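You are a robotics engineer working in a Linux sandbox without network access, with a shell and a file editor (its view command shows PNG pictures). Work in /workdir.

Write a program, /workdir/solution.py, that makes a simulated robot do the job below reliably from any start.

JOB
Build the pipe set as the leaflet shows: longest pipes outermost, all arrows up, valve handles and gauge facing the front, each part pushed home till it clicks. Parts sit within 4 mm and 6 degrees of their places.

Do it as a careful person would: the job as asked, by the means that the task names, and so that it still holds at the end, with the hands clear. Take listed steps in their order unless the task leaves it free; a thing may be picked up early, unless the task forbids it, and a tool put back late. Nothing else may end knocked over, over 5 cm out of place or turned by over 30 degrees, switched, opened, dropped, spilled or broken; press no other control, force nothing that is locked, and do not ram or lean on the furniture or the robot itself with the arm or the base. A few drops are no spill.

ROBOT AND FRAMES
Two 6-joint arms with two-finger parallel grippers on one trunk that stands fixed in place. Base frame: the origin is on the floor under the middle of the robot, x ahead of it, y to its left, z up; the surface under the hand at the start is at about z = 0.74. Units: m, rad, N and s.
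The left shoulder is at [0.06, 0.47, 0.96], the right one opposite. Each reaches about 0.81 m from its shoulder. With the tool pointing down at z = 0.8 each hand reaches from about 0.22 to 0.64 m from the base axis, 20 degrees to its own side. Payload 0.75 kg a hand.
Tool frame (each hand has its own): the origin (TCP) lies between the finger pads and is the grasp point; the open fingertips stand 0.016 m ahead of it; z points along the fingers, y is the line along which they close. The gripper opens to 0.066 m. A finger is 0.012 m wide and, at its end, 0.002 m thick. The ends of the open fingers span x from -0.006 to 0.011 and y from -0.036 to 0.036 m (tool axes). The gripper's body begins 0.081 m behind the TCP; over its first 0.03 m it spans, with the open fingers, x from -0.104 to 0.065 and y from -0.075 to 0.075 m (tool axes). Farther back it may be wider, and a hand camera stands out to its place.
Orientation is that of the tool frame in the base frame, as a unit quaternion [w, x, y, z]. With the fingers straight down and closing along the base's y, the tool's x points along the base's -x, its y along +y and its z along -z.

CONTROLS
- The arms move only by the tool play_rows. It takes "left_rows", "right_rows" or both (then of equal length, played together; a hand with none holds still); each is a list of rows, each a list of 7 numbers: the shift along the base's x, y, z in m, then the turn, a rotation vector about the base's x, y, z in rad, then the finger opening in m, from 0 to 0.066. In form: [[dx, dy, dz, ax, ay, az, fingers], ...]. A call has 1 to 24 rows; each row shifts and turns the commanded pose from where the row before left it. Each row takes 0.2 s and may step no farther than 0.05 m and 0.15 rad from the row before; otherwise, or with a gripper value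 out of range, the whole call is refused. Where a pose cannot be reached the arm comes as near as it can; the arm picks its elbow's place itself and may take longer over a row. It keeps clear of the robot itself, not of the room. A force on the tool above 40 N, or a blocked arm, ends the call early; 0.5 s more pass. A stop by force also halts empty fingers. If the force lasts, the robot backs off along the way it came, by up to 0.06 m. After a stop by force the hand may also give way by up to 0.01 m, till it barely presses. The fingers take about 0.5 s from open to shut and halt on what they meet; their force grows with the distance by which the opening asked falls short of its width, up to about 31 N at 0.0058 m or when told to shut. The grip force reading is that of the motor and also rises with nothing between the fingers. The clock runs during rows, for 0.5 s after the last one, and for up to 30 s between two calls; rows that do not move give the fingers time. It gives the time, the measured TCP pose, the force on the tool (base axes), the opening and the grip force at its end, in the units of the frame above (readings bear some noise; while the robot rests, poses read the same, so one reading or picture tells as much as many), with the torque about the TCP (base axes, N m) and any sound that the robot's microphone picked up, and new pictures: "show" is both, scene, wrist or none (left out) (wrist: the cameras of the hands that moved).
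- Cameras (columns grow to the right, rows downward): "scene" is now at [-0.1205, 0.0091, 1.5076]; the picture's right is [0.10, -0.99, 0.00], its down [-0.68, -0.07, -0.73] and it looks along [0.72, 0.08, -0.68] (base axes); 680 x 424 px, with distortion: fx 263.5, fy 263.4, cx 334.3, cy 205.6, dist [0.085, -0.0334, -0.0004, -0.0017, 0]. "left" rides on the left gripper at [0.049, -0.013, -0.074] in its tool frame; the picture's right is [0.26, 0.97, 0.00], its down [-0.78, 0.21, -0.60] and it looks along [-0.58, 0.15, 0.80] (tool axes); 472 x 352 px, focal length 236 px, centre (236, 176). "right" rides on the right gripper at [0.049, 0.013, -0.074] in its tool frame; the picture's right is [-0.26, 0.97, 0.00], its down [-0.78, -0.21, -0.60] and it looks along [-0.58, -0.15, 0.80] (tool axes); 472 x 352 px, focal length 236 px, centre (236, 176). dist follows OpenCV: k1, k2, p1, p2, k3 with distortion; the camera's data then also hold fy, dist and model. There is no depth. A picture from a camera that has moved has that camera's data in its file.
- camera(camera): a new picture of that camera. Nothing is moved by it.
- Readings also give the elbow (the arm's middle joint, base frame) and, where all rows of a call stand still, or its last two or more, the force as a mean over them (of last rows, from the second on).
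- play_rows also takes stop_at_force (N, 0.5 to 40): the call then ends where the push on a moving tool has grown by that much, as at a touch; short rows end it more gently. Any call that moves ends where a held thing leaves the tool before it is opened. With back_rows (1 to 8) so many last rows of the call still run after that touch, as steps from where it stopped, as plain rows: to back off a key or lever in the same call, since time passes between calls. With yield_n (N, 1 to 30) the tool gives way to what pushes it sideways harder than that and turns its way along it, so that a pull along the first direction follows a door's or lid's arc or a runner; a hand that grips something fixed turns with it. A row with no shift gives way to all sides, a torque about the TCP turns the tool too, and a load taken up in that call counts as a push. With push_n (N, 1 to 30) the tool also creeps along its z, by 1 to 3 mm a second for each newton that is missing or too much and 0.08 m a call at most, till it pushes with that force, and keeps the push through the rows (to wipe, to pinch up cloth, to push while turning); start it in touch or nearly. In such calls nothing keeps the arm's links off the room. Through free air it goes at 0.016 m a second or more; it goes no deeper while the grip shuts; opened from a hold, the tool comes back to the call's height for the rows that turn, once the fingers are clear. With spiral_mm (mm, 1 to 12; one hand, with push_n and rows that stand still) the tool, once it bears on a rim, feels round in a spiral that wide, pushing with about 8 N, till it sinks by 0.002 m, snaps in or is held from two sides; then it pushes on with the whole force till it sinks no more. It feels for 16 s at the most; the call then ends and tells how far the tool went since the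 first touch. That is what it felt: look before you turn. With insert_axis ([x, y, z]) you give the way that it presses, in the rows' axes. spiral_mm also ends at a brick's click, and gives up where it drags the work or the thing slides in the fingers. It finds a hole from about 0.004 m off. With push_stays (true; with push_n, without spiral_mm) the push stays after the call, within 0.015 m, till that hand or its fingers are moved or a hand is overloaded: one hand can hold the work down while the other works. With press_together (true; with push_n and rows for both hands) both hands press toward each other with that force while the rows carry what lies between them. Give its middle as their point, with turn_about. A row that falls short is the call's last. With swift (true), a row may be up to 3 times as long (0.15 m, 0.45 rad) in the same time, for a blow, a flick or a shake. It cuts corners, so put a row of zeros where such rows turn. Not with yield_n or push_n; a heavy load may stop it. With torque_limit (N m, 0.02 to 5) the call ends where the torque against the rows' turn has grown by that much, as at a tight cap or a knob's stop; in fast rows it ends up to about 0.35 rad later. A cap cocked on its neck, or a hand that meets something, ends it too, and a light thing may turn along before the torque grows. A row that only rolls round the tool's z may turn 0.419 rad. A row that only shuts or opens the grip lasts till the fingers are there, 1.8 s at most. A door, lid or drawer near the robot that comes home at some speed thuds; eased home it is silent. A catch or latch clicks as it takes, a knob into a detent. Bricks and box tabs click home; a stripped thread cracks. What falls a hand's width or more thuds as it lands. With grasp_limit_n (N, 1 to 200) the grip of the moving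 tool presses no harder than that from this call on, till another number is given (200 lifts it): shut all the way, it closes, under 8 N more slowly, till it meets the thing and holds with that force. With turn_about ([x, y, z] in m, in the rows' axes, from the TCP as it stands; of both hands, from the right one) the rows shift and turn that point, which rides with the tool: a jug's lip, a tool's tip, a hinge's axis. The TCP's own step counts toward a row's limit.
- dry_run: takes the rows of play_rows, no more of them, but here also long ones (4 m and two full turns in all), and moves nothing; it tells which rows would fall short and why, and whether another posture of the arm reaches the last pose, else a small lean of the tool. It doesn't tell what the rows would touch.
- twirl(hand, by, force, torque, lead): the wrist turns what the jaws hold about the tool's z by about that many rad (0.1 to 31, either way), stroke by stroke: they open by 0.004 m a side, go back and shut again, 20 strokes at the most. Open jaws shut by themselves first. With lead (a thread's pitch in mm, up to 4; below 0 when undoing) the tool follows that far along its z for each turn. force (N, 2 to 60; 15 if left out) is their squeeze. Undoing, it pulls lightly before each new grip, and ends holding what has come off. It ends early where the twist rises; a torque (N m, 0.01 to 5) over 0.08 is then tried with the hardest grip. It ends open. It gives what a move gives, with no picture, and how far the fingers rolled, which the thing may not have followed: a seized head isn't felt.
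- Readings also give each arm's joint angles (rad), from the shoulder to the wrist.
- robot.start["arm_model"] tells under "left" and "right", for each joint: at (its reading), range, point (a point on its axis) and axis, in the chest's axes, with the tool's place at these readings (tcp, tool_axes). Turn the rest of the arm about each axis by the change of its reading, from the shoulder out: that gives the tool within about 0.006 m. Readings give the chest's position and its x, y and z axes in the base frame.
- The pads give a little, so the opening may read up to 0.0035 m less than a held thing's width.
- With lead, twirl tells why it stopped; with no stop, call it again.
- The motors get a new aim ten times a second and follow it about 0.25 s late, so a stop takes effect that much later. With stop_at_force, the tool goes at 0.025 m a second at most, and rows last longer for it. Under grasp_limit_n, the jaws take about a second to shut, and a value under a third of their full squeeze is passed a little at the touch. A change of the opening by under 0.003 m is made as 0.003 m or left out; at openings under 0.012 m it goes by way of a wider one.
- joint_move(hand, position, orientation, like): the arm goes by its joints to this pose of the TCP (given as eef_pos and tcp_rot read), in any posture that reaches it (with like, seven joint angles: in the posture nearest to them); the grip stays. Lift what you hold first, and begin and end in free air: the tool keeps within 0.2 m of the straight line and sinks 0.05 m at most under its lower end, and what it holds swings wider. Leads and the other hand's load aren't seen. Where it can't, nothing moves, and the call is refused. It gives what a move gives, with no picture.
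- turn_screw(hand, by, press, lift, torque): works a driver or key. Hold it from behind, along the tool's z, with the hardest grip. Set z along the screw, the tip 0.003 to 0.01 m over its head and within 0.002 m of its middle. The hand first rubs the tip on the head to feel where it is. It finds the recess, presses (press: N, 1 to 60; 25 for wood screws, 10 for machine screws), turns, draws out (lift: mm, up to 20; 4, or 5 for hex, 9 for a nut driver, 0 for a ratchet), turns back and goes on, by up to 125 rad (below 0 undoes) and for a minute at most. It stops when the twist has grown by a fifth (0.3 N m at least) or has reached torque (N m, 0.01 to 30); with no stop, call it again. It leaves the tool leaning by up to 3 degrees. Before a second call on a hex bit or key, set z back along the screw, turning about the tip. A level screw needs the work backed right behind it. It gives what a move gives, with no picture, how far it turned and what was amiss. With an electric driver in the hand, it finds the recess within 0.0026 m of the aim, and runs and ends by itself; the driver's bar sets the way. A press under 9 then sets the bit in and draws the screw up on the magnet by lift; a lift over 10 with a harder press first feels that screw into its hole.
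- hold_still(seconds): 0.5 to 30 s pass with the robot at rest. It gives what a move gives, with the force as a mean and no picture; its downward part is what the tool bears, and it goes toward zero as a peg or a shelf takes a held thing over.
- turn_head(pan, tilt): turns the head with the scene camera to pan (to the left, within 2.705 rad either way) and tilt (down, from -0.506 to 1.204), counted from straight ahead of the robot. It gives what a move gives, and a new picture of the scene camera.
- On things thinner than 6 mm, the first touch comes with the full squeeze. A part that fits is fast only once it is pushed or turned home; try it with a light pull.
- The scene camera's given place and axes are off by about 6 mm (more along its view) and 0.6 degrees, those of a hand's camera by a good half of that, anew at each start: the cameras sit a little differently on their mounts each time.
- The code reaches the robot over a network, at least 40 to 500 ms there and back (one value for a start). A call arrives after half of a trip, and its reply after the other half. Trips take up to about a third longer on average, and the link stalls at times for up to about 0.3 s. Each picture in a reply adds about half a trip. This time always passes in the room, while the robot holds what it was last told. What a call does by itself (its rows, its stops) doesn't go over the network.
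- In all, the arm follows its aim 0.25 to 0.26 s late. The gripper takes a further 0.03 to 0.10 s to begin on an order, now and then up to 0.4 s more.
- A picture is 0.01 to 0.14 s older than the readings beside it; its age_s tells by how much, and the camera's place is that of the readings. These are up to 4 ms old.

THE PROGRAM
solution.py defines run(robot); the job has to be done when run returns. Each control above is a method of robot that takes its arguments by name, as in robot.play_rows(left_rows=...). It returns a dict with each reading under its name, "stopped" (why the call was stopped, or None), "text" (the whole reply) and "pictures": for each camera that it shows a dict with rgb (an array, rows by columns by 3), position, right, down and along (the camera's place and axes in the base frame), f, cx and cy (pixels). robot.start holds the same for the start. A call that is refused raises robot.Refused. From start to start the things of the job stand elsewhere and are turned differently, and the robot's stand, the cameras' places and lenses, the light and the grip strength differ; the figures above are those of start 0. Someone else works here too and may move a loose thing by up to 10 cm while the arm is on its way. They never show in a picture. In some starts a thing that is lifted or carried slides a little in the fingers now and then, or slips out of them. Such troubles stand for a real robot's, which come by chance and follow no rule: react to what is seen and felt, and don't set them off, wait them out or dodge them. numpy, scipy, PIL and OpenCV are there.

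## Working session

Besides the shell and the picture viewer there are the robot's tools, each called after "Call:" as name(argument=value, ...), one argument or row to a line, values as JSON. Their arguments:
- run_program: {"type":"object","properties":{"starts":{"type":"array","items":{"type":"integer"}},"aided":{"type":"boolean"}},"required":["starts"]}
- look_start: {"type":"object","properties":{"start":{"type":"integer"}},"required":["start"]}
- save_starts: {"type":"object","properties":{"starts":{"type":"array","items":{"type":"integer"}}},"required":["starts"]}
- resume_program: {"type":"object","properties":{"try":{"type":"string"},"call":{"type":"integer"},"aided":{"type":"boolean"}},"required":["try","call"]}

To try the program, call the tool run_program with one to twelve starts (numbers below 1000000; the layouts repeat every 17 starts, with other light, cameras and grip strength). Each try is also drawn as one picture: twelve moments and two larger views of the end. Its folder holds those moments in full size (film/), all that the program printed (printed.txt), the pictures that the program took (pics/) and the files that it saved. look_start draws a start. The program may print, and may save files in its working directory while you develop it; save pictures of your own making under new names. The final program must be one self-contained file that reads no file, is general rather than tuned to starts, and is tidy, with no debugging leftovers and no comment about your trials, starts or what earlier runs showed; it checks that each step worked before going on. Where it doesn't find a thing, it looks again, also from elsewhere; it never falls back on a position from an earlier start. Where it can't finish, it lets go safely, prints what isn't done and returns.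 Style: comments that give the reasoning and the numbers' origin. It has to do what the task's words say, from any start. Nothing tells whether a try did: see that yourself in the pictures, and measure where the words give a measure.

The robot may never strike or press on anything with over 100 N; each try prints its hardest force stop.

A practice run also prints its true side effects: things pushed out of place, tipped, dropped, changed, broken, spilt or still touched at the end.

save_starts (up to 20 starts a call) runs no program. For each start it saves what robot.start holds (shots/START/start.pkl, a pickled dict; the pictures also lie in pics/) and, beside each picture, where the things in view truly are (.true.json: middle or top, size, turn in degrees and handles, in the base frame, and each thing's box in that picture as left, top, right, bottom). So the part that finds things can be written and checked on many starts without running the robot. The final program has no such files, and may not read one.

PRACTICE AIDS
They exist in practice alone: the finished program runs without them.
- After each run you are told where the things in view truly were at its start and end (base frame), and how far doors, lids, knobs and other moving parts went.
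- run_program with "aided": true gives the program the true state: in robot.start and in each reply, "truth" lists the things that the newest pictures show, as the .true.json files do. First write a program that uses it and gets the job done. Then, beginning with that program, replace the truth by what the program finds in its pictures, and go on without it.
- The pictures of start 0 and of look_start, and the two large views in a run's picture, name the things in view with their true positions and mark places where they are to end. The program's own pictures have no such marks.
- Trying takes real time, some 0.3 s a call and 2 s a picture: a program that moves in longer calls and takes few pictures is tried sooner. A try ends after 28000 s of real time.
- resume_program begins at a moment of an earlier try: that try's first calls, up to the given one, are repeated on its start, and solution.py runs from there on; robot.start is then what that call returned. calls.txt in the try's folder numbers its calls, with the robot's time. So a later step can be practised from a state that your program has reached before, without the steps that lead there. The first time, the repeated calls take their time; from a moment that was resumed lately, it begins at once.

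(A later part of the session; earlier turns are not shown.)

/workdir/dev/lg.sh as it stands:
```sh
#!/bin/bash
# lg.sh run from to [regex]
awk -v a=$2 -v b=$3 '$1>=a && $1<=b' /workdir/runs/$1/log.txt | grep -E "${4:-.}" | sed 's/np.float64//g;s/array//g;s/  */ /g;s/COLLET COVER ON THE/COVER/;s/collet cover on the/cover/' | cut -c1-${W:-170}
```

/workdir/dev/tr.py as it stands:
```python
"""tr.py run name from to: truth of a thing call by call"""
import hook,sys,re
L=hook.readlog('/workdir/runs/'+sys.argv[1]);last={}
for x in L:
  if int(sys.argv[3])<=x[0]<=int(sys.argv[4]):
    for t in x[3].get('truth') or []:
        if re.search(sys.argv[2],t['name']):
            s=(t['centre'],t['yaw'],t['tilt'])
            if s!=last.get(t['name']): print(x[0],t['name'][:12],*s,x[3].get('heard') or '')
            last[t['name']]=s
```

Call:
run_program(
  starts=[86,88,89,94,97,87,93,95,100,92,101,98],
  aided=true,
)

```text
start 86: the program ran to its end; ended at 1628 s after 655 calls; force stops 0; side effects: none; picture: runs/025_start86/film.png
truly, at the start (base frame, m): riser board middle [0.397, 0.035, 0.777], turned -91.0 degrees; red taped copper pipe middle [0.23, 0.384, 0.792], turned -88.0 degrees; blue taped copper pipe middle [0.233, 0.284, 0.786], turned -88.0 degrees; long copper pipe middle [0.293, 0.436, 0.804], turned -88.0 degrees; long plastic pipe middle [0.294, 0.386, 0.804], turned -88.0 degrees; red collet cover middle [0.293, 0.15, 0.747], turned -35.0 degrees; red collet cover middle [0.523, -0.175, 0.747], turned 43.0 degrees; blue collet cover middle [0.385, 0.367, 0.747], turned 31.0 degrees; blue collet cover middle [0.278, 0.001, 0.747], turned 64.0 degrees; red service valve middle [0.274, -0.243, 0.759], turned 66.0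 degrees; blue service valve middle [0.216, -0.456, 0.759], turned -145.0 degrees; check valve middle [0.257, -0.352, 0.793], turned -96.0 degrees; push-on gauge middle [0.332, -0.439, 0.803], turned -96.0 degrees; red taped plastic pipe middle [0.296, 0.336, 0.786], turned -88.0 degrees; blue taped plastic pipe middle [0.229, 0.434, 0.792], turned -88.0 degrees; grey blanking plug middle [0.366, 0.292, 0.749], turned 76.0 degrees
truly, at the end (base frame, m): riser board middle [0.396, 0.035, 0.777], turned -91.0 degrees; red taped copper pipe middle [0.401, 0.079, 0.835], turned 78.0 degrees; blue taped copper pipe middle [0.4, -0.01, 0.829], turned 19.0 degrees; long copper pipe middle [0.403, 0.169, 0.847], turned 49.0 degrees; long plastic pipe middle [0.398, -0.1, 0.847], turned -48.0 degrees; red collet cover middle [0.403, 0.169, 0.817], turned 134.0 degrees; red collet cover middle [0.401, 0.08, 0.817], turned -22.0 degrees; blue collet cover middle [0.4, -0.01, 0.817], turned 122.0 degrees; blue collet cover middle [0.399, -0.1, 0.817], turned 52.0 degrees; red service valve middle [0.397, 0.08, 0.893], turned -91.0 degrees; blue service valve middle [0.395, -0.01, 0.881], turned -91.0 degrees; check valve middle [0.403, 0.169, 0.92], turned -154.0 degrees; push-on gauge middle [0.398, -0.1, 0.93], turned -90.0 degrees; red taped plastic pipe middle [0.401, 0.079, 0.945], turned -88.0 degrees; blue taped plastic pipe middle [0.4, -0.011, 0.939], turned 153.0 degrees; grey blanking plug middle [0.403, 0.169, 0.958], turned 92.0 degrees
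Looking again: the part has slipped out.
16 of 16 parts have clicked home.
END calls 655 sim 1628 cpu 185 real 2151 MB 321

start 88: the program ran to its end; ended at 1959 s after 852 calls; force stops 0; side effects: none; picture: runs/025_start88/film.png
truly, at the start (base frame, m): riser board middle [0.495, 0.02, 0.777], turned -90.0 degrees; red taped copper pipe middle [0.404, 0.411, 0.792], turned -61.0 degrees; blue taped copper pipe middle [0.452, 0.323, 0.786], turned -61.0 degrees; long copper pipe middle [0.436, 0.486, 0.804], turned -61.0 degrees; long plastic pipe middle [0.46, 0.442, 0.804], turned -61.0 degrees; red collet cover middle [0.368, 0.069, 0.747], turned -46.0 degrees; red collet cover middle [0.322, -0.154, 0.747], turned -156.0 degrees; blue collet cover middle [0.617, 0.068, 0.747], turned 164.0 degrees; blue collet cover middle [0.365, 0.127, 0.747], turned 34.0 degrees; red service valve middle [0.401, -0.171, 0.754], turned 86.0 degrees; blue service valve middle [0.364, -0.455, 0.759], turned -113.0 degrees; check valve middle [0.365, -0.337, 0.793], turned -79.0 degrees; push-on gauge middle [0.462, -0.398, 0.803], turned -79.0 degrees; red taped plastic pipe middle [0.484, 0.398, 0.786], turned -61.0 degrees; blue taped plastic pipe middle [0.379, 0.455, 0.792], turned -61.0 degrees; grey blanking plug middle [0.413, 0.191, 0.749], turned -68.0 degrees
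truly, at the end (base frame, m): riser board middle [0.496, 0.019, 0.777], turned -91.0 degrees; red taped copper pipe middle [0.501, 0.064, 0.835], turned -140.0 degrees; blue taped copper pipe middle [0.5, -0.026, 0.829], turned 169.0 degrees; long copper pipe middle [0.502, 0.154, 0.847], turned -38.0 degrees; long plastic pipe middle [0.499, -0.116, 0.847], turned 35.0 degrees; red collet cover middle [0.502, 0.154, 0.817], turned -23.0 degrees; red collet cover middle [0.501, 0.064, 0.817], turned -85.0 degrees; blue collet cover middle [0.499, -0.116, 0.817], turned 112.0 degrees; blue collet cover middle [0.5, -0.026, 0.817], turned 0.0 degrees; red service valve middle [0.497, 0.064, 0.893], turned -90.0 degrees; blue service valve middle [0.495, -0.026, 0.881], turned -90.0 degrees; check valve middle [0.502, 0.154, 0.92], turned 15.0 degrees; push-on gauge middle [0.499, -0.116, 0.93], turned -88.0 degrees; red taped plastic pipe middle [0.501, 0.064, 0.945], turned -49.0 degrees; blue taped plastic pipe middle [0.5, -0.026, 0.939], turned 160.0 degrees; grey blanking plug middle [0.502, 0.154, 0.958], turned 79.0 degrees
Looking again: the long plastic pipe did not click.
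Looking again: the collet cover on the long plastic pipe is not where it was.
Looking again: the red service valve did not click.
Looking again: the red service valve caught on the rim.
Looking again: the red service valve caught on the rim.
16 of 16 parts have clicked home.
END calls 852 sim 1959 cpu 195 real 2587 MB 207

start 89: the program ran to its end; ended at 1480 s after 616 calls; force stops 0; side effects: none; picture: runs/025_start89/film.png
truly, at the start (base frame, m): riser board middle [0.555, 0.0, 0.777], turned 93.0 degrees; red taped copper pipe middle [0.348, 0.237, 0.792], turned -70.0 degrees; blue taped copper pipe middle [0.383, 0.143, 0.786], turned -70.0 degrees; long copper pipe middle [0.391, 0.306, 0.804], turned -70.0 degrees; long plastic pipe middle [0.408, 0.259, 0.804], turned -70.0 degrees; red collet cover middle [0.334, 0.025, 0.747], turned -102.0 degrees; red collet cover middle [0.297, -0.311, 0.747], turned -11.0 degrees; blue collet cover middle [0.366, -0.073, 0.747], turned -20.0 degrees; blue collet cover middle [0.29, -0.055, 0.747], turned 91.0 degrees; red service valve middle [0.403, -0.224, 0.754], turned 84.0 degrees; blue service valve middle [0.389, -0.413, 0.79], turned -91.0 degrees; check valve middle [0.377, -0.358, 0.765], turned 83.0 degrees; push-on gauge middle [0.478, -0.425, 0.803], turned -91.0 degrees; red taped plastic pipe middle [0.426, 0.212, 0.786], turned -70.0 degrees; blue taped plastic pipe middle [0.331, 0.284, 0.792], turned -70.0 degrees; grey blanking plug middle [0.459, 0.451, 0.749], turned 19.0 degrees
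truly, at the end (base frame, m): riser board middle [0.554, 0.0, 0.777], turned 93.0 degrees; red taped copper pipe middle [0.551, -0.045, 0.835], turned -140.0 degrees; long copper pipe middle [0.556, -0.135, 0.847], turned -175.0 degrees; long plastic pipe middle [0.543, 0.135, 0.847], turned 57.0 degrees; red collet cover middle [0.556, -0.135, 0.817], turned -119.0 degrees; red collet cover middle [0.551, -0.045, 0.817], turned 69.0 degrees; blue collet cover middle [0.543, 0.135, 0.817], turned 93.0 degrees; blue collet cover middle [0.547, 0.045, 0.817], turned -157.0 degrees; red service valve middle [0.556, -0.045, 0.893], turned 94.0 degrees; blue service valve middle [0.552, 0.045, 0.881], turned 93.0 degrees; check valve middle [0.556, -0.135, 0.92], turned 172.0 degrees; push-on gauge middle [0.543, 0.135, 0.93], turned 93.0 degrees; red taped plastic pipe middle [0.551, -0.045, 0.945], turned -44.0 degrees; blue taped plastic pipe middle [0.547, 0.045, 0.939], turned -1.0 degrees; grey blanking plug middle [0.556, -0.135, 0.958], turned 147.0 degrees; test link middle [0.549, 0.0, 0.986], turned 93.0 degrees
16 of 16 parts have clicked home.
END calls 616 sim 1480 cpu 164 real 2031 MB 332

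start 94: the program ran to its end; ended at 1918 s after 682 calls; force stops 0; side effects: none; picture: runs/025_start94/film.png
truly, at the start (base frame, m): riser board middle [0.548, -0.051, 0.777], turned 4.0 degrees; red taped copper pipe middle [0.436, 0.422, 0.792], turned -71.0 degrees; blue taped copper pipe middle [0.47, 0.328, 0.786], turned -71.0 degrees; long copper pipe middle [0.48, 0.491, 0.804], turned -71.0 degrees; long plastic pipe middle [0.497, 0.443, 0.804], turned -71.0 degrees; red collet cover middle [0.45, 0.102, 0.747], turned 56.0 degrees; red collet cover middle [0.524, -0.174, 0.747], turned -37.0 degrees; blue collet cover middle [0.329, 0.375, 0.747], turned -145.0 degrees; blue collet cover middle [0.541, 0.076, 0.747], turned 173.0 degrees; red service valve middle [0.322, -0.181, 0.754], turned 46.0 degrees; blue service valve middle [0.289, -0.38, 0.79], turned -100.0 degrees; check valve middle [0.306, -0.314, 0.793], turned -100.0 degrees; push-on gauge middle [0.351, -0.4, 0.767], turned -40.0 degrees; red taped plastic pipe middle [0.513, 0.396, 0.786], turned -71.0 degrees; blue taped plastic pipe middle [0.42, 0.469, 0.792], turned -71.0 degrees; grey blanking plug middle [0.34, 0.291, 0.749], turned 106.0 degrees
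truly, at the end (base frame, m): riser board middle [0.452, -0.046, 0.777], turned -5.0 degrees; red taped copper pipe middle [0.408, -0.037, 0.835], turned 119.0 degrees; blue taped copper pipe middle [0.497, -0.046, 0.829], turned 176.0 degrees; long copper pipe middle [0.318, -0.029, 0.847], turned 23.0 degrees; long plastic pipe middle [0.587, -0.054, 0.847], turned 148.0 degrees; red collet cover middle [0.318, -0.029, 0.817], turned -67.0 degrees; red collet cover middle [0.408, -0.037, 0.817], turned 92.0 degrees; blue collet cover middle [0.497, -0.046, 0.817], turned 60.0 degrees; blue collet cover middle [0.587, -0.054, 0.817], turned -55.0 degrees; red service valve middle [0.408, -0.042, 0.893], turned -4.0 degrees; blue service valve middle [0.497, -0.05, 0.881], turned -5.0 degrees; check valve middle [0.318, -0.029, 0.92], turned 70.0 degrees; push-on gauge middle [0.587, -0.054, 0.93], turned -6.0 degrees; red taped plastic pipe middle [0.408, -0.038, 0.945], turned 175.0 degrees; blue taped plastic pipe middle [0.497, -0.046, 0.939], turned 137.0 degrees; grey blanking plug middle [0.318, -0.029, 0.958], turned 162.0 degrees
Looking again: the long plastic pipe caught on the rim.
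16 of 16 parts have clicked home.
END calls 682 sim 1918 cpu 210 real 2476 MB 294

start 97: the program ran to its end; ended at 1518 s after 604 calls; force stops 0; side effects: none; picture: runs/025_start97/film.png
truly, at the start (base frame, m): riser board middle [0.508, 0.031, 0.777], turned -91.0 degrees; red taped copper pipe middle [0.45, 0.413, 0.792], turned -70.0 degrees; blue taped copper pipe middle [0.484, 0.319, 0.786], turned -70.0 degrees; long copper pipe middle [0.494, 0.482, 0.804], turned -70.0 degrees; long plastic pipe middle [0.511, 0.435, 0.804], turned -70.0 degrees; red collet cover middle [0.3, 0.351, 0.747], turned 111.0 degrees; red collet cover middle [0.419, 0.074, 0.747], turned 51.0 degrees; blue collet cover middle [0.397, 0.176, 0.747], turned 47.0 degrees; blue collet cover middle [0.346, 0.023, 0.747], turned -34.0 degrees; red service valve middle [0.338, -0.237, 0.759], turned 102.0 degrees; blue service valve middle [0.315, -0.411, 0.79], turned -102.0 degrees; check valve middle [0.333, -0.346, 0.793], turned -102.0 degrees; push-on gauge middle [0.399, -0.439, 0.803], turned -102.0 degrees; red taped plastic pipe middle [0.527, 0.388, 0.786], turned -70.0 degrees; blue taped plastic pipe middle [0.434, 0.46, 0.792], turned -70.0 degrees; grey blanking plug middle [0.28, 0.195, 0.749], turned -144.0 degrees
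truly, at the end (base frame, m): riser board middle [0.512, 0.03, 0.777], turned -91.0 degrees; red taped copper pipe middle [0.517, 0.075, 0.835], turned -155.0 degrees; blue taped copper pipe middle [0.516, -0.015, 0.829], turned 170.0 degrees; long copper pipe middle [0.519, 0.165, 0.847], turned -8.0 degrees; long plastic pipe middle [0.514, -0.105, 0.847], turned -18.0 degrees; red collet cover middle [0.517, 0.075, 0.817], turned -151.0 degrees; red collet cover middle [0.519, 0.165, 0.817], turned 63.0 degrees; blue collet cover middle [0.516, -0.015, 0.817], turned 7.0 degrees; blue collet cover middle [0.514, -0.105, 0.817], turned 46.0 degrees; red service valve middle [0.513, 0.075, 0.893], turned -91.0 degrees; blue service valve middle [0.511, -0.015, 0.881], turned -90.0 degrees; check valve middle [0.519, 0.165, 0.92], turned -107.0 degrees; push-on gauge middle [0.514, -0.105, 0.93], turned -89.0 degrees; red taped plastic pipe middle [0.517, 0.075, 0.945], turned 171.0 degrees; blue taped plastic pipe middle [0.516, -0.015, 0.939], turned -162.0 degrees; grey blanking plug middle [0.519, 0.165, 0.958], turned 164.0 degrees
16 of 16 parts have clicked home.
END calls 604 sim 1518 cpu 155 real 2063 MB 211

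start 87: the program ran to its end; ended at 1649 s after 689 calls; force stops 0; side effects: none; picture: runs/025_start87/film.png
truly, at the start (base frame, m): riser board middle [0.452, 0.029, 0.777], turned -95.0 degrees; red taped copper pipe middle [0.34, 0.393, 0.792], turned -98.0 degrees; blue taped copper pipe middle [0.326, 0.294, 0.786], turned -98.0 degrees; long copper pipe middle [0.411, 0.434, 0.804], turned -98.0 degrees; long plastic pipe middle [0.404, 0.384, 0.804], turned -98.0 degrees; red collet cover middle [0.563, 0.054, 0.747], turned -47.0 degrees; red collet cover middle [0.276, -0.121, 0.747], turned 24.0 degrees; blue collet cover middle [0.342, -0.156, 0.747], turned 17.0 degrees; blue collet cover middle [0.307, -0.277, 0.747], turned 141.0 degrees; red service valve middle [0.397, -0.261, 0.79], turned -93.0 degrees; blue service valve middle [0.391, -0.397, 0.79], turned -93.0 degrees; check valve middle [0.398, -0.33, 0.793], turned -93.0 degrees; push-on gauge middle [0.479, -0.411, 0.803], turned -93.0 degrees; red taped plastic pipe middle [0.397, 0.335, 0.786], turned -98.0 degrees; blue taped plastic pipe middle [0.348, 0.443, 0.792], turned -98.0 degrees; grey blanking plug middle [0.56, 0.288, 0.749], turned -60.0 degrees
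truly, at the end (base frame, m): riser board middle [0.451, 0.03, 0.777], turned -95.0 degrees; red taped copper pipe middle [0.46, 0.074, 0.835], turned 107.0 degrees; blue taped copper pipe middle [0.452, -0.016, 0.829], turned 176.0 degrees; long copper pipe middle [0.469, 0.164, 0.847], turned -110.0 degrees; long plastic pipe middle [0.443, -0.105, 0.847], turned -25.0 degrees; red collet cover middle [0.469, 0.164, 0.817], turned 25.0 degrees; red collet cover middle [0.46, 0.074, 0.817], turned -94.0 degrees; blue collet cover middle [0.443, -0.105, 0.817], turned 24.0 degrees; blue collet cover middle [0.452, -0.016, 0.817], turned -178.0 degrees; red service valve middle [0.456, 0.075, 0.893], turned -95.0 degrees; blue service valve middle [0.447, -0.015, 0.881], turned -95.0 degrees; check valve middle [0.469, 0.164, 0.92], turned 30.0 degrees; push-on gauge middle [0.443, -0.105, 0.93], turned -94.0 degrees; red taped plastic pipe middle [0.46, 0.074, 0.945], turned -168.0 degrees; blue taped plastic pipe middle [0.452, -0.016, 0.939], turned 156.0 degrees; grey blanking plug middle [0.469, 0.164, 0.958], turned -179.0 degrees
Looking again: the fingers missed the collet cover on the long copper pipe.
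Looking again: the blue taped plastic pipe caught on the rim.
16 of 16 parts have clicked home.
END calls 689 sim 1649 cpu 170 real 2204 MB 217

start 93: the program ran to its end; ended at 1575 s after 674 calls; force stops 0; side effects: none; picture: runs/025_start93/film.png
truly, at the start (base frame, m): riser board middle [0.495, 0.02, 0.777], turned -90.0 degrees; red taped copper pipe middle [0.388, 0.386, 0.792], turned -78.0 degrees; blue taped copper pipe middle [0.409, 0.289, 0.786], turned -78.0 degrees; long copper pipe middle [0.44, 0.449, 0.804], turned -78.0 degrees; long plastic pipe middle [0.451, 0.4, 0.804], turned -78.0 degrees; red collet cover middle [0.579, 0.038, 0.747], turned 50.0 degrees; red collet cover middle [0.314, -0.155, 0.747], turned -19.0 degrees; blue collet cover middle [0.32, 0.201, 0.747], turned 116.0 degrees; blue collet cover middle [0.261, -0.037, 0.747], turned -12.0 degrees; red service valve middle [0.399, -0.176, 0.754], turned 84.0 degrees; blue service valve middle [0.456, -0.414, 0.79], turned -115.0 degrees; check valve middle [0.489, -0.354, 0.793], turned -115.0 degrees; push-on gauge middle [0.533, -0.46, 0.803], turned -115.0 degrees; red taped plastic pipe middle [0.461, 0.351, 0.786], turned -78.0 degrees; blue taped plastic pipe middle [0.378, 0.435, 0.792], turned -78.0 degrees; grey blanking plug middle [0.346, -0.02, 0.749], turned -114.0 degrees
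truly, at the end (base frame, m): riser board middle [0.461, 0.017, 0.777], turned -91.0 degrees; red taped copper pipe middle [0.466, 0.062, 0.835], turned -147.0 degrees; blue taped copper pipe middle [0.465, -0.028, 0.829], turned -172.0 degrees; long copper pipe middle [0.467, 0.152, 0.847], turned -45.0 degrees; long plastic pipe middle [0.464, -0.118, 0.847], turned -32.0 degrees; red collet cover middle [0.467, 0.152, 0.817], turned 26.0 degrees; red collet cover middle [0.466, 0.062, 0.817], turned -100.0 degrees; blue collet cover middle [0.465, -0.028, 0.817], turned 66.0 degrees; blue collet cover middle [0.464, -0.118, 0.817], turned -158.0 degrees; red service valve middle [0.461, 0.062, 0.893], turned -90.0 degrees; blue service valve middle [0.46, -0.028, 0.881], turned -92.0 degrees; check valve middle [0.467, 0.152, 0.92], turned -17.0 degrees; push-on gauge middle [0.464, -0.118, 0.93], turned -89.0 degrees; red taped plastic pipe middle [0.466, 0.062, 0.945], turned 116.0 degrees; blue taped plastic pipe middle [0.465, -0.028, 0.939], turned 158.0 degrees; grey blanking plug middle [0.467, 0.152, 0.958], turned 90.0 degrees
Looking again: the collet cover on the long copper pipe is not where it was.
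16 of 16 parts have clicked home.
END calls 674 sim 1575 cpu 225 real 2174 MB 192

start 95: the program ran to its end; ended at 1556 s after 585 calls; force stops 0; side effects: none; picture: runs/025_start95/film.png
truly, at the start (base frame, m): riser board middle [0.477, 0.001, 0.777], turned -86.0 degrees; red taped copper pipe middle [0.416, 0.354, 0.792], turned -89.0 degrees; blue taped copper pipe middle [0.417, 0.254, 0.786], turned -89.0 degrees; long copper pipe middle [0.479, 0.405, 0.804], turned -89.0 degrees; long plastic pipe middle [0.48, 0.355, 0.804], turned -89.0 degrees; red collet cover middle [0.354, 0.228, 0.747], turned 85.0 degrees; red collet cover middle [0.6, -0.037, 0.747], turned 60.0 degrees; blue collet cover middle [0.314, -0.039, 0.747], turned -154.0 degrees; blue collet cover middle [0.327, 0.062, 0.747], turned 44.0 degrees; red service valve middle [0.472, -0.271, 0.79], turned -99.0 degrees; blue service valve middle [0.451, -0.405, 0.79], turned -99.0 degrees; check valve middle [0.371, -0.248, 0.755], turned 133.0 degrees; push-on gauge middle [0.537, -0.429, 0.803], turned -99.0 degrees; red taped plastic pipe middle [0.48, 0.305, 0.786], turned -89.0 degrees; blue taped plastic pipe middle [0.415, 0.404, 0.792], turned -89.0 degrees; grey blanking plug middle [0.577, 0.331, 0.749], turned -129.0 degrees
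truly, at the end (base frame, m): riser board middle [0.474, 0.002, 0.777], turned -85.0 degrees; red taped copper pipe middle [0.475, 0.047, 0.835], turned -168.0 degrees; blue taped copper pipe middle [0.482, -0.043, 0.829], turned 170.0 degrees; long copper pipe middle [0.468, 0.137, 0.847], turned -101.0 degrees; long plastic pipe middle [0.49, -0.132, 0.847], turned -26.0 degrees; red collet cover middle [0.468, 0.137, 0.817], turned -47.0 degrees; red collet cover middle [0.475, 0.047, 0.817], turned 9.0 degrees; blue collet cover middle [0.49, -0.132, 0.817], turned -180.0 degrees; blue collet cover middle [0.482, -0.043, 0.817], turned 28.0 degrees; red service valve middle [0.471, 0.047, 0.893], turned -84.0 degrees; blue service valve middle [0.478, -0.043, 0.881], turned -85.0 degrees; check valve middle [0.468, 0.137, 0.92], turned -126.0 degrees; push-on gauge middle [0.49, -0.132, 0.93], turned -84.0 degrees; red taped plastic pipe middle [0.475, 0.047, 0.945], turned -156.0 degrees; blue taped plastic pipe middle [0.483, -0.043, 0.939], turned -174.0 degrees; grey blanking plug middle [0.468, 0.137, 0.958], turned 78.0 degrees
16 of 16 parts have clicked home.
END calls 585 sim 1556 cpu 171 real 2079 MB 205

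start 100: the program ran to its end; ended at 1480 s after 614 calls; force stops 0; side effects: none; picture: runs/025_start100/film.png
truly, at the start (base frame, m): riser board middle [0.445, 0.005, 0.777], turned -89.0 degrees; red taped copper pipe middle [0.456, 0.411, 0.792], turned -106.0 degrees; blue taped copper pipe middle [0.428, 0.315, 0.786], turned -106.0 degrees; long copper pipe middle [0.531, 0.442, 0.804], turned -106.0 degrees; long plastic pipe middle [0.517, 0.393, 0.804], turned -106.0 degrees; red collet cover middle [0.354, 0.277, 0.747], turned 161.0 degrees; red collet cover middle [0.29, -0.119, 0.747], turned -161.0 degrees; blue collet cover middle [0.554, 0.085, 0.747], turned 11.0 degrees; blue collet cover middle [0.597, -0.111, 0.747], turned -122.0 degrees; red service valve middle [0.432, -0.254, 0.79], turned -106.0 degrees; blue service valve middle [0.393, -0.385, 0.79], turned -106.0 degrees; check valve middle [0.395, -0.319, 0.767], turned -62.0 degrees; push-on gauge middle [0.475, -0.419, 0.803], turned -106.0 degrees; red taped plastic pipe middle [0.503, 0.345, 0.786], turned -106.0 degrees; blue taped plastic pipe middle [0.469, 0.459, 0.792], turned -106.0 degrees; grey blanking plug middle [0.498, 0.238, 0.749], turned -108.0 degrees
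truly, at the end (base frame, m): riser board middle [0.445, 0.006, 0.777], turned -90.0 degrees; red taped copper pipe middle [0.45, 0.051, 0.835], turned 79.0 degrees; blue taped copper pipe middle [0.45, -0.039, 0.829], turned 142.0 degrees; long copper pipe middle [0.45, 0.141, 0.847], turned -123.0 degrees; long plastic pipe middle [0.45, -0.129, 0.847], turned 138.0 degrees; red collet cover middle [0.45, 0.141, 0.817], turned 12.0 degrees; red collet cover middle [0.45, 0.051, 0.817], turned -62.0 degrees; blue collet cover middle [0.45, -0.039, 0.817], turned 48.0 degrees; blue collet cover middle [0.45, -0.129, 0.817], turned 151.0 degrees; red service valve middle [0.445, 0.051, 0.893], turned -90.0 degrees; blue service valve middle [0.445, -0.039, 0.881], turned -90.0 degrees; check valve middle [0.45, 0.141, 0.92], turned -147.0 degrees; push-on gauge middle [0.45, -0.129, 0.93], turned -88.0 degrees; red taped plastic pipe middle [0.45, 0.051, 0.945], turned 111.0 degrees; blue taped plastic pipe middle [0.45, -0.039, 0.939], turned 103.0 degrees; grey blanking plug middle [0.45, 0.141, 0.958], turned 51.0 degrees
Looking again: the check valve is not where it was.
16 of 16 parts have clicked home.
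END calls 614 sim 1480 cpu 166 real 2020 MB 208

start 92: the program ran to its end; ended at 1377 s after 577 calls; force stops 0; side effects: none; picture: runs/025_start92/film.png
truly, at the start (base frame, m): riser board middle [0.532, 0.012, 0.777], turned -88.0 degrees; red taped copper pipe middle [0.448, 0.389, 0.792], turned -88.0 degrees; blue taped copper pipe middle [0.451, 0.289, 0.786], turned -88.0 degrees; long copper pipe middle [0.511, 0.441, 0.804], turned -88.0 degrees; long plastic pipe middle [0.512, 0.391, 0.804], turned -88.0 degrees; red collet cover middle [0.289, 0.29, 0.747], turned -168.0 degrees; red collet cover middle [0.421, -0.084, 0.747], turned 13.0 degrees; blue collet cover middle [0.418, 0.081, 0.747], turned -64.0 degrees; blue collet cover middle [0.339, -0.038, 0.747], turned 50.0 degrees; red service valve middle [0.395, -0.139, 0.754], turned 79.0 degrees; blue service valve middle [0.43, -0.419, 0.79], turned -110.0 degrees; check valve middle [0.457, -0.356, 0.793], turned -110.0 degrees; push-on gauge middle [0.51, -0.458, 0.803], turned -110.0 degrees; red taped plastic pipe middle [0.513, 0.341, 0.786], turned -88.0 degrees; blue taped plastic pipe middle [0.447, 0.439, 0.792], turned -88.0 degrees; grey blanking plug middle [0.57, 0.413, 0.749], turned -84.0 degrees
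truly, at the end (base frame, m): riser board middle [0.53, 0.014, 0.777], turned -88.0 degrees; red taped copper pipe middle [0.533, 0.059, 0.835], turned 134.0 degrees; blue taped copper pipe middle [0.537, -0.031, 0.829], turned -153.0 degrees; long copper pipe middle [0.529, 0.149, 0.847], turned 22.0 degrees; long plastic pipe middle [0.541, -0.121, 0.847], turned -143.0 degrees; red collet cover middle [0.533, 0.059, 0.817], turned -39.0 degrees; red collet cover middle [0.529, 0.149, 0.817], turned 18.0 degrees; blue collet cover middle [0.537, -0.031, 0.817], turned -78.0 degrees; blue collet cover middle [0.541, -0.121, 0.817], turned -2.0 degrees; red service valve middle [0.529, 0.059, 0.893], turned -88.0 degrees; blue service valve middle [0.532, -0.031, 0.881], turned -88.0 degrees; check valve middle [0.529, 0.149, 0.92], turned -5.0 degrees; push-on gauge middle [0.541, -0.121, 0.93], turned -86.0 degrees; red taped plastic pipe middle [0.533, 0.059, 0.945], turned 149.0 degrees; blue taped plastic pipe middle [0.537, -0.031, 0.939], turned -176.0 degrees; grey blanking plug middle [0.529, 0.149, 0.958], turned -154.0 degrees
16 of 16 parts have clicked home.
END calls 577 sim 1377 cpu 150 real 1905 MB 209

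start 101: the program ran to its end; ended at 1872 s after 565 calls; force stops 0; side effects: set check pipe on the floor; picture: runs/025_start101/film.png
truly, at the start (base frame, m): riser board middle [0.571, 0.005, 0.777], turned 97.0 degrees; red taped copper pipe middle [0.48, 0.42, 0.792], turned -100.0 degrees; blue taped copper pipe middle [0.464, 0.321, 0.786], turned -100.0 degrees; long copper pipe middle [0.552, 0.458, 0.804], turned -100.0 degrees; long plastic pipe middle [0.543, 0.409, 0.804], turned -100.0 degrees; red collet cover middle [0.343, 0.193, 0.747], turned 37.0 degrees; red collet cover middle [0.347, -0.204, 0.747], turned -134.0 degrees; blue collet cover middle [0.368, 0.415, 0.747], turned -4.0 degrees; blue collet cover middle [0.448, 0.055, 0.747], turned 103.0 degrees; red service valve middle [0.463, -0.283, 0.79], turned -83.0 degrees; blue service valve middle [0.477, -0.461, 0.761], turned -55.0 degrees; check valve middle [0.49, -0.387, 0.767], turned 58.0 degrees; push-on gauge middle [0.569, -0.417, 0.803], turned -83.0 degrees; red taped plastic pipe middle [0.535, 0.36, 0.786], turned -100.0 degrees; blue taped plastic pipe middle [0.489, 0.469, 0.792], turned -100.0 degrees; grey blanking plug middle [0.459, 0.58, 0.749], turned -163.0 degrees
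truly, at the end (base frame, m): riser board middle [0.571, 0.005, 0.777], turned 97.0 degrees; red taped copper pipe middle [0.571, -0.04, 0.835], turned 158.0 degrees; blue taped copper pipe middle [0.561, 0.049, 0.829], turned -45.0 degrees; long plastic pipe middle [0.543, 0.409, 0.804], turned -99.0 degrees; red collet cover middle [0.343, 0.193, 0.747], turned 37.0 degrees; red collet cover middle [0.347, -0.204, 0.747], turned -134.0 degrees; blue collet cover middle [0.368, 0.415, 0.747], turned -4.0 degrees; blue collet cover middle [0.448, 0.055, 0.747], turned 103.0 degrees; red service valve middle [0.463, -0.283, 0.79], turned -83.0 degrees; blue service valve middle [0.477, -0.461, 0.761], turned -55.0 degrees; check valve middle [0.49, -0.387, 0.767], turned 58.0 degrees; push-on gauge middle [0.569, -0.417, 0.803], turned -83.0 degrees; red taped plastic pipe middle [0.535, 0.36, 0.786], turned -99.0 degrees; blue taped plastic pipe middle [0.488, 0.469, 0.792], turned -100.0 degrees; grey blanking plug middle [0.459, 0.58, 0.749], turned -163.0 degrees; test link middle [0.379, -0.084, 0.755], turned -63.0 degrees
Looking again: the long copper pipe is not where it was.
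Looking again: the long copper pipe is nowhere to be seen.
Looking again: the long copper pipe is nowhere to be seen.
Looking again: the long copper pipe is nowhere to be seen.
Looking again: the long copper pipe is nowhere to be seen.
Looking again: the long copper pipe is nowhere to be seen.
Looking again: the long copper pipe is nowhere to be seen.
Stopped: the long copper pipe is nowhere to be seen.
Not done: the long copper pipe is not fitted.
Not done: the long plastic pipe is not fitted.
Not done: the collet cover on the red taped copper pipe is not fitted.
Not done: the collet cover on the blue taped copper pipe is not fitted.
Not done: the collet cover on the long copper pipe is not fitted.
Not done: the collet cover on the long plastic pipe is not fitted.
Not done: the red service valve is not fitted.
Not done: the blue service valve is not fitted.
Not done: the check valve is not fitted.
Not done: the gauge is not fitted.
Not done: the red taped plastic pipe is not fitted.
Not done: the blue taped plastic pipe is not fitted.
Not done: the blanking plug is not fitted.
Not done: the test link is not fitted.
2 of 16 parts have clicked home.
END calls 565 sim 1872 cpu 300 real 2130 MB 331

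start 98: the program ran to its end; ended at 1672 s after 660 calls; force stops 0; side effects: none; picture: runs/025_start98/film.png
truly, at the start (base frame, m): riser board middle [0.618, -0.071, 0.777], turned -159.0 degrees; red taped copper pipe middle [0.422, 0.274, 0.792], turned -77.0 degrees; blue taped copper pipe middle [0.443, 0.177, 0.786], turned -77.0 degrees; long copper pipe middle [0.473, 0.337, 0.804], turned -77.0 degrees; long plastic pipe middle [0.484, 0.288, 0.804], turned -77.0 degrees; red collet cover middle [0.308, 0.305, 0.747], turned -105.0 degrees; red collet cover middle [0.309, -0.116, 0.747], turned -39.0 degrees; blue collet cover middle [0.595, 0.121, 0.747], turned -114.0 degrees; blue collet cover middle [0.444, 0.087, 0.747], turned 79.0 degrees; red service valve middle [0.521, -0.303, 0.79], turned -105.0 degrees; blue service valve middle [0.485, -0.434, 0.79], turned -105.0 degrees; check valve middle [0.507, -0.37, 0.793], turned -105.0 degrees; push-on gauge middle [0.568, -0.467, 0.803], turned -105.0 degrees; red taped plastic pipe middle [0.495, 0.239, 0.786], turned -77.0 degrees; blue taped plastic pipe middle [0.411, 0.323, 0.792], turned -77.0 degrees; grey blanking plug middle [0.281, 0.002, 0.749], turned -178.0 degrees
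truly, at the end (base frame, m): riser board middle [0.46, -0.17, 0.777], turned -163.0 degrees; red taped copper pipe middle [0.505, -0.162, 0.835], turned -170.0 degrees; blue taped copper pipe middle [0.419, -0.188, 0.829], turned 26.0 degrees; long copper pipe middle [0.591, -0.135, 0.847], turned -159.0 degrees; long plastic pipe middle [0.333, -0.215, 0.847], turned -75.0 degrees; red collet cover middle [0.505, -0.162, 0.817], turned -162.0 degrees; red collet cover middle [0.591, -0.135, 0.817], turned 116.0 degrees; blue collet cover middle [0.419, -0.188, 0.817], turned -66.0 degrees; blue collet cover middle [0.333, -0.215, 0.817], turned 152.0 degrees; red service valve middle [0.503, -0.157, 0.893], turned -163.0 degrees; blue service valve middle [0.418, -0.184, 0.881], turned -163.0 degrees; check valve middle [0.591, -0.135, 0.92], turned 15.0 degrees; push-on gauge middle [0.333, -0.215, 0.93], turned -161.0 degrees; red taped plastic pipe middle [0.505, -0.162, 0.945], turned -49.0 degrees; blue taped plastic pipe middle [0.419, -0.188, 0.939], turned -38.0 degrees; grey blanking plug middle [0.591, -0.135, 0.958], turned -117.0 degrees
16 of 16 parts have clicked home.
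END calls 660 sim 1672 cpu 189 real 2243 MB 209
```

```bash
cd /workdir/dev; ./lg.sh 025_start101 0 140 | tail -60; python3 tr.py 025_start101 'long copper' 60 140
```

```text
 47 147s down 5 [-1.2 -1. 7.3 -0.2 0.5 0.1] [ 3. -2.7 3.1]
 48 149s down 0 [-1.6 -1. 2.3 -0.2 0.5 0.1] [ 2. -2.5 3.8]
 49 150s heard snap
 49 150s push 13 [ 1.4 -1. 0.9 -0.6 -0.4 0.2] [ 6.6 -6.1 18.1]
 53 156s measure (([-0.3, -0.1, 0.6, 0. , 0.1, 0. ]), 0.63) (([-0.2, 0. , 0. , -0.2, 0.1, 0.2]), 0.67)
 53 156s support board [ 735. 1091.] 0.67
 53 156s check [-0.4 -0. 0.6 0. 0.1 0. ]
 61 181s support blue taped copper pipe [153. 237.] 0.64
 61 181s way round blue taped copper pipe [19.8 5.7] 
 61 181s inspect 2 [-1. 2.2 -2. ] [-0.1 0.7 0.1]
 61 181s BLUE TAPED COPPER PIPE pick left 0.74 pitch 30 at [ 0. 0. 59.] q [-0.1 0.6 1.8 -0.6 1. 2.1]
 64 193s refit [-0.2 -4.4 -0.1] [-0.8 0.2 0. ] [37. 31. 26. 21. 28. 33. 13.] [ 74. 105.]
 64 193s support blue taped copper pipe [ 74. 105.] 0.7
 66 198s at [ 0.1 -0.6 -0.7 0. 0. -0.2] [1. 0.4 3.9]
 67 199s width 13.4 15.0 33.1
 69 202s refit [-1. 1.1 3.1] [ 0.4 3.4 -0.3] [47. 7. 52. 19. 18. 27. 31.] [112. 160.]
 69 202s BLUE TAPED COPPER PIPE seat left 0.36 pitch 34 at [ 2.4 3. 61.1] q [-0.7 0.8 1.1 -0.2 0.7 0.4]
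 70 208s watch 0.97
 72 213s refit [0. 0.2 0.4] [-0. 0.4 0. ] [47. 4. 45. 8. 43. 38. 38.] [ 98. 144.]
 72 213s measure (([ 1.2, -0.4, -2.7, -0.2, -2.3, 0.1]), 0.57) (([-1.6, 1.8, -2.5, -0.2, -0.5, 0.2]), 0.73)
 72 213s support board [ 846. 1155.] 0.73
 72 213s refit [ 0.1 0. -0.1] [ 0.1 -0.2 -0. ] [61. 60. 59. 59. 49. 53. 36.] [145. 241.]
 72 213s support blue taped copper pipe [145. 241.] 0.6
 72 213s way round blue taped copper pipe [20.7 4.7] 
 72 213s miss [-2. -1.8 43.8 -0.8 1.5 -0.3]
 74 217s measure (([ 0.1, -0.1, -0.1, 0. , 0.3, -0. ]), 0.54) (([-0.1, 0.1, 0.4, -0. , -0.1, -0. ]), 0.7)
 74 217s support board [ 758. 1106.] 0.68
 74 217s miss [-0.7 -0.8 30.8 0.1 -0.1 -0. ]
 75 220s down 18 [-3.3 -2.8 25.6 -0.5 0.7 0.2] [ 5.6 -4. 6.8]
 76 225s wiggled [-0.3 -0.4 21.6 0.1 0.4 0.1] [ 14.5 -12.8 -2.2]
 77 227s down 18 [-1.3 -0.6 19.8 -0.1 0.4 0.3] [ 2.4 -0.3 2.7]
 78 228s down 5 [-0.6 0. 5.3 0.1 0.2 0.1] [ 2.9 -3.8 1.9]
 79 230s down 0 [-0.9 -0. 2.2 0. 0.2 0. ] [-0.5 -0.9 2.6]
 80 232s heard snap
 80 232s push 13 [ 0.5 -0.5 -0.3 -0.1 -0.2 0. ] [ 3.6 -3.3 16.1]
 84 238s measure (([-0.2, -0.4, 1.4, -0.1, 0.7, 0. ]), 0.6) (([-0.4, -0.1, -0.2, 0.1, -0.1, 0.1]), 0.66)
 84 238s support board [ 791. 1224.] 0.65
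 84 238s check [-0.7 -0.5 1.4 -0.1 0.7 0. ]
 93 271s support long copper pipe [181. 260.] 0.69
 93 271s inspect 2 [-0.6 -1.5 -0.3] [0.2 0.6 0. ]
 93 271s LONG COPPER PIPE pick left 5.84 pitch 30 at [ 0. 0. 95.] q [ 0.2 0.5 1.6 -0.6 0.9 1.7]
 95 280s refit [ 1.2 -1.7 -3.1] [-0.3 -0.5 0. ] [55. 50. 50. 46. 46. 50. 49.] [100. 130.]
 95 280s support long copper pipe [100. 130.] 0.76
 97 284s at [ 0.1 -0.5 0.1 0. -0. -0.2] [0. 1. 3.2]
 98 285s width 13.4 15.0 32.9
 100 288s refit [-0.8 0.7 -4.2] [-1. -5.7 0.5] [68. 55. 57. 57. 67. 63. 56.] [142. 211.]
 100 288s LONG COPPER PIPE set_down left 5.04 pitch 24 at [-2.6 -3.7 90.7] q [-1. 0.6 1.5 -0.5 0.9 1.4]
 102 298s refit [0.3 0.5 3.5] [ 1.4 6.1 -0.8] [52. 32. 50. 50. 42. 41. 44.] [117. 186.]
 104 302s set down [ 0.3 0.6 3.1 0.2 0. -0.2] [ 0. -1. 3.3]
 106 305s heard thud, thud
 113 324s support long copper pipe [ 52. 350.] 0.15
 113 324s TROUBLE the long copper pipe is not where it was
 121 348s search 0 3 [('long copper pipe', ([ 72., 297.]))]
 121 348s found []
 126 361s search 1 5 [('long copper pipe', None)]
 126 361s found []
 131 375s search 2 7 [('long copper pipe', None)]
 131 375s found []
 137 392s search 3 9 [('long copper pipe', None)]
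 137 392s found []
60 long copper  [0.552, 0.458, 0.804] -100.0 0 
99 long copper  [0.55, 0.458, 0.836] -100.0 1 
100 long copper  [0.55, 0.458, 0.837] -100.0 1 
101 long copper  [0.273, 0.011, 0.834] -158.0 6 
103 long copper  [0.273, 0.011, 0.814] -157.0 1 
104 long copper  [0.272, 0.012, 0.799] -157.0 1 
105 long copper  [0.272, 0.012, 0.799] -157.0 0 
106 long copper  [0.269, 0.015, 0.076] -157.0 5 thud, thud
107 long copper  [0.272, 0.012, 0.059] -157.0 0 
```

```bash
cd /workdir/dev; ls /workdir/runs/025_start101 | grep -v '^ck' ; ls /workdir/runs/025_start101/pics | head -50; cat rp.py
```

```text
calls.txt
film
film.png
first.pkl
log.bin
log.txt
pics
printed.txt
solution.py
000_left.json
000_left.png
000_right.json
000_right.png
000_scene.json
000_scene.png
003_left.json
003_left.png
003_right.json
003_right.png
006_left.json
006_left.png
006_right.json
006_right.png
009_left.json
009_left.png
009_right.json
009_right.png
011_left.json
011_left.png
011_right.json
011_right.png
014_left.json
014_left.png
014_right.json
014_right.png
017_left.json
017_left.png
017_right.json
017_right.png
019_left.json
019_left.png
019_right.json
019_right.png
022_left.json
022_left.png
022_right.json
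022_right.png
025_left.json
025_left.png
025_right.json
025_right.png
028_left.json
028_left.png
028_right.json
028_right.png
031_left.json
031_left.png
031_right.json
031_right.png
"""rp.py run ck calls [cols scale]: replay offline from a checkpoint; overlays of the last fit at those calls."""
from ds import *
import hook,os
class Done(BaseException): pass
class Replay:
    class Refused(Exception): pass
    def __init__(s,L,n,last): s.L={x[0]:x for x in L};s.start=L[0][3];s.n=n;s.last=last
    def __getattr__(s,name):
        def g(**k):
            s.n+=1
            if s.n>s.last or s.n not in s.L: raise Done
            x=s.L[s.n]
            if x[1]!=name or set(x[2])!=set(k): print('DIVERGED at',s.n,name,list(k),x[1],list(x[2]));raise Done
            return x[3]
        return g
def at(run,ck,last=10**6):
    d='/workdir/runs/'+run;R=Replay(hook.readlog(d),ck,last);w=Fitter(R);hook.restore(w,vars(sol),f'{d}/ck{ck}.pkl')
    return w,R
def views_at(w,R,n):
    r=R.L[n][3];w.note(r);return [View(r['pictures'][a.side],a,w.other(a)) for a in w.arms if a.side in r['pictures']]
def ov(v,scene,wanted,scale=1.4):
    P,u,n,a,b,o=outline(v,wanted,scene,3);im=cv2.resize(v.rgb,None,fx=scale,fy=scale,interpolation=cv2.INTER_CUBIC)
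    if len(P):
        off,su=edges_near(v,u,n,a,b,4);sh=su*np.exp(-.5*(off/.7)**2);sh=sh.sum(1)/(sh.sum(1)+.06)
        for x,s,c in zip((u+.5)*scale-.5,sh,a!=b): cv2.circle(im,tuple(np.round(x).astype(int)),1,((0,255,0) if s>.5 else (255,0,255)) if c else (255,255,0),-1)
    return im[::-1,::-1]
if __name__=='__main__':
    calls=[int(x) for x in sys.argv[3].split(',')];w,R=at(sys.argv[1],int(sys.argv[2]),max(calls));ims={}
    np.set_printoptions(precision=1);fit0=sol.fit
    def fit1(views,free,scene,*a,**k):
        r=fit0(views,free,scene,*a,**k)
        if R.n in calls: ims[R.n]=[ov(v,scene,list(r),float(sys.argv[5]) if len(sys.argv)>5 else 1.4) for v in views[-3:]]
        return r
    sol.fit=fit1
    if os.environ.get('V'): sol.LOG=lambda *a:print(R.n,*[round(x,2) if isinstance(x,float) else x for x in a])
    try: hook.go_on(w)
    except (Done,Trouble): pass
    finally: sheet(sum(ims.values(),[]),'/workdir/v/a.png',int(sys.argv[4]) if len(sys.argv)>4 else 2)
```

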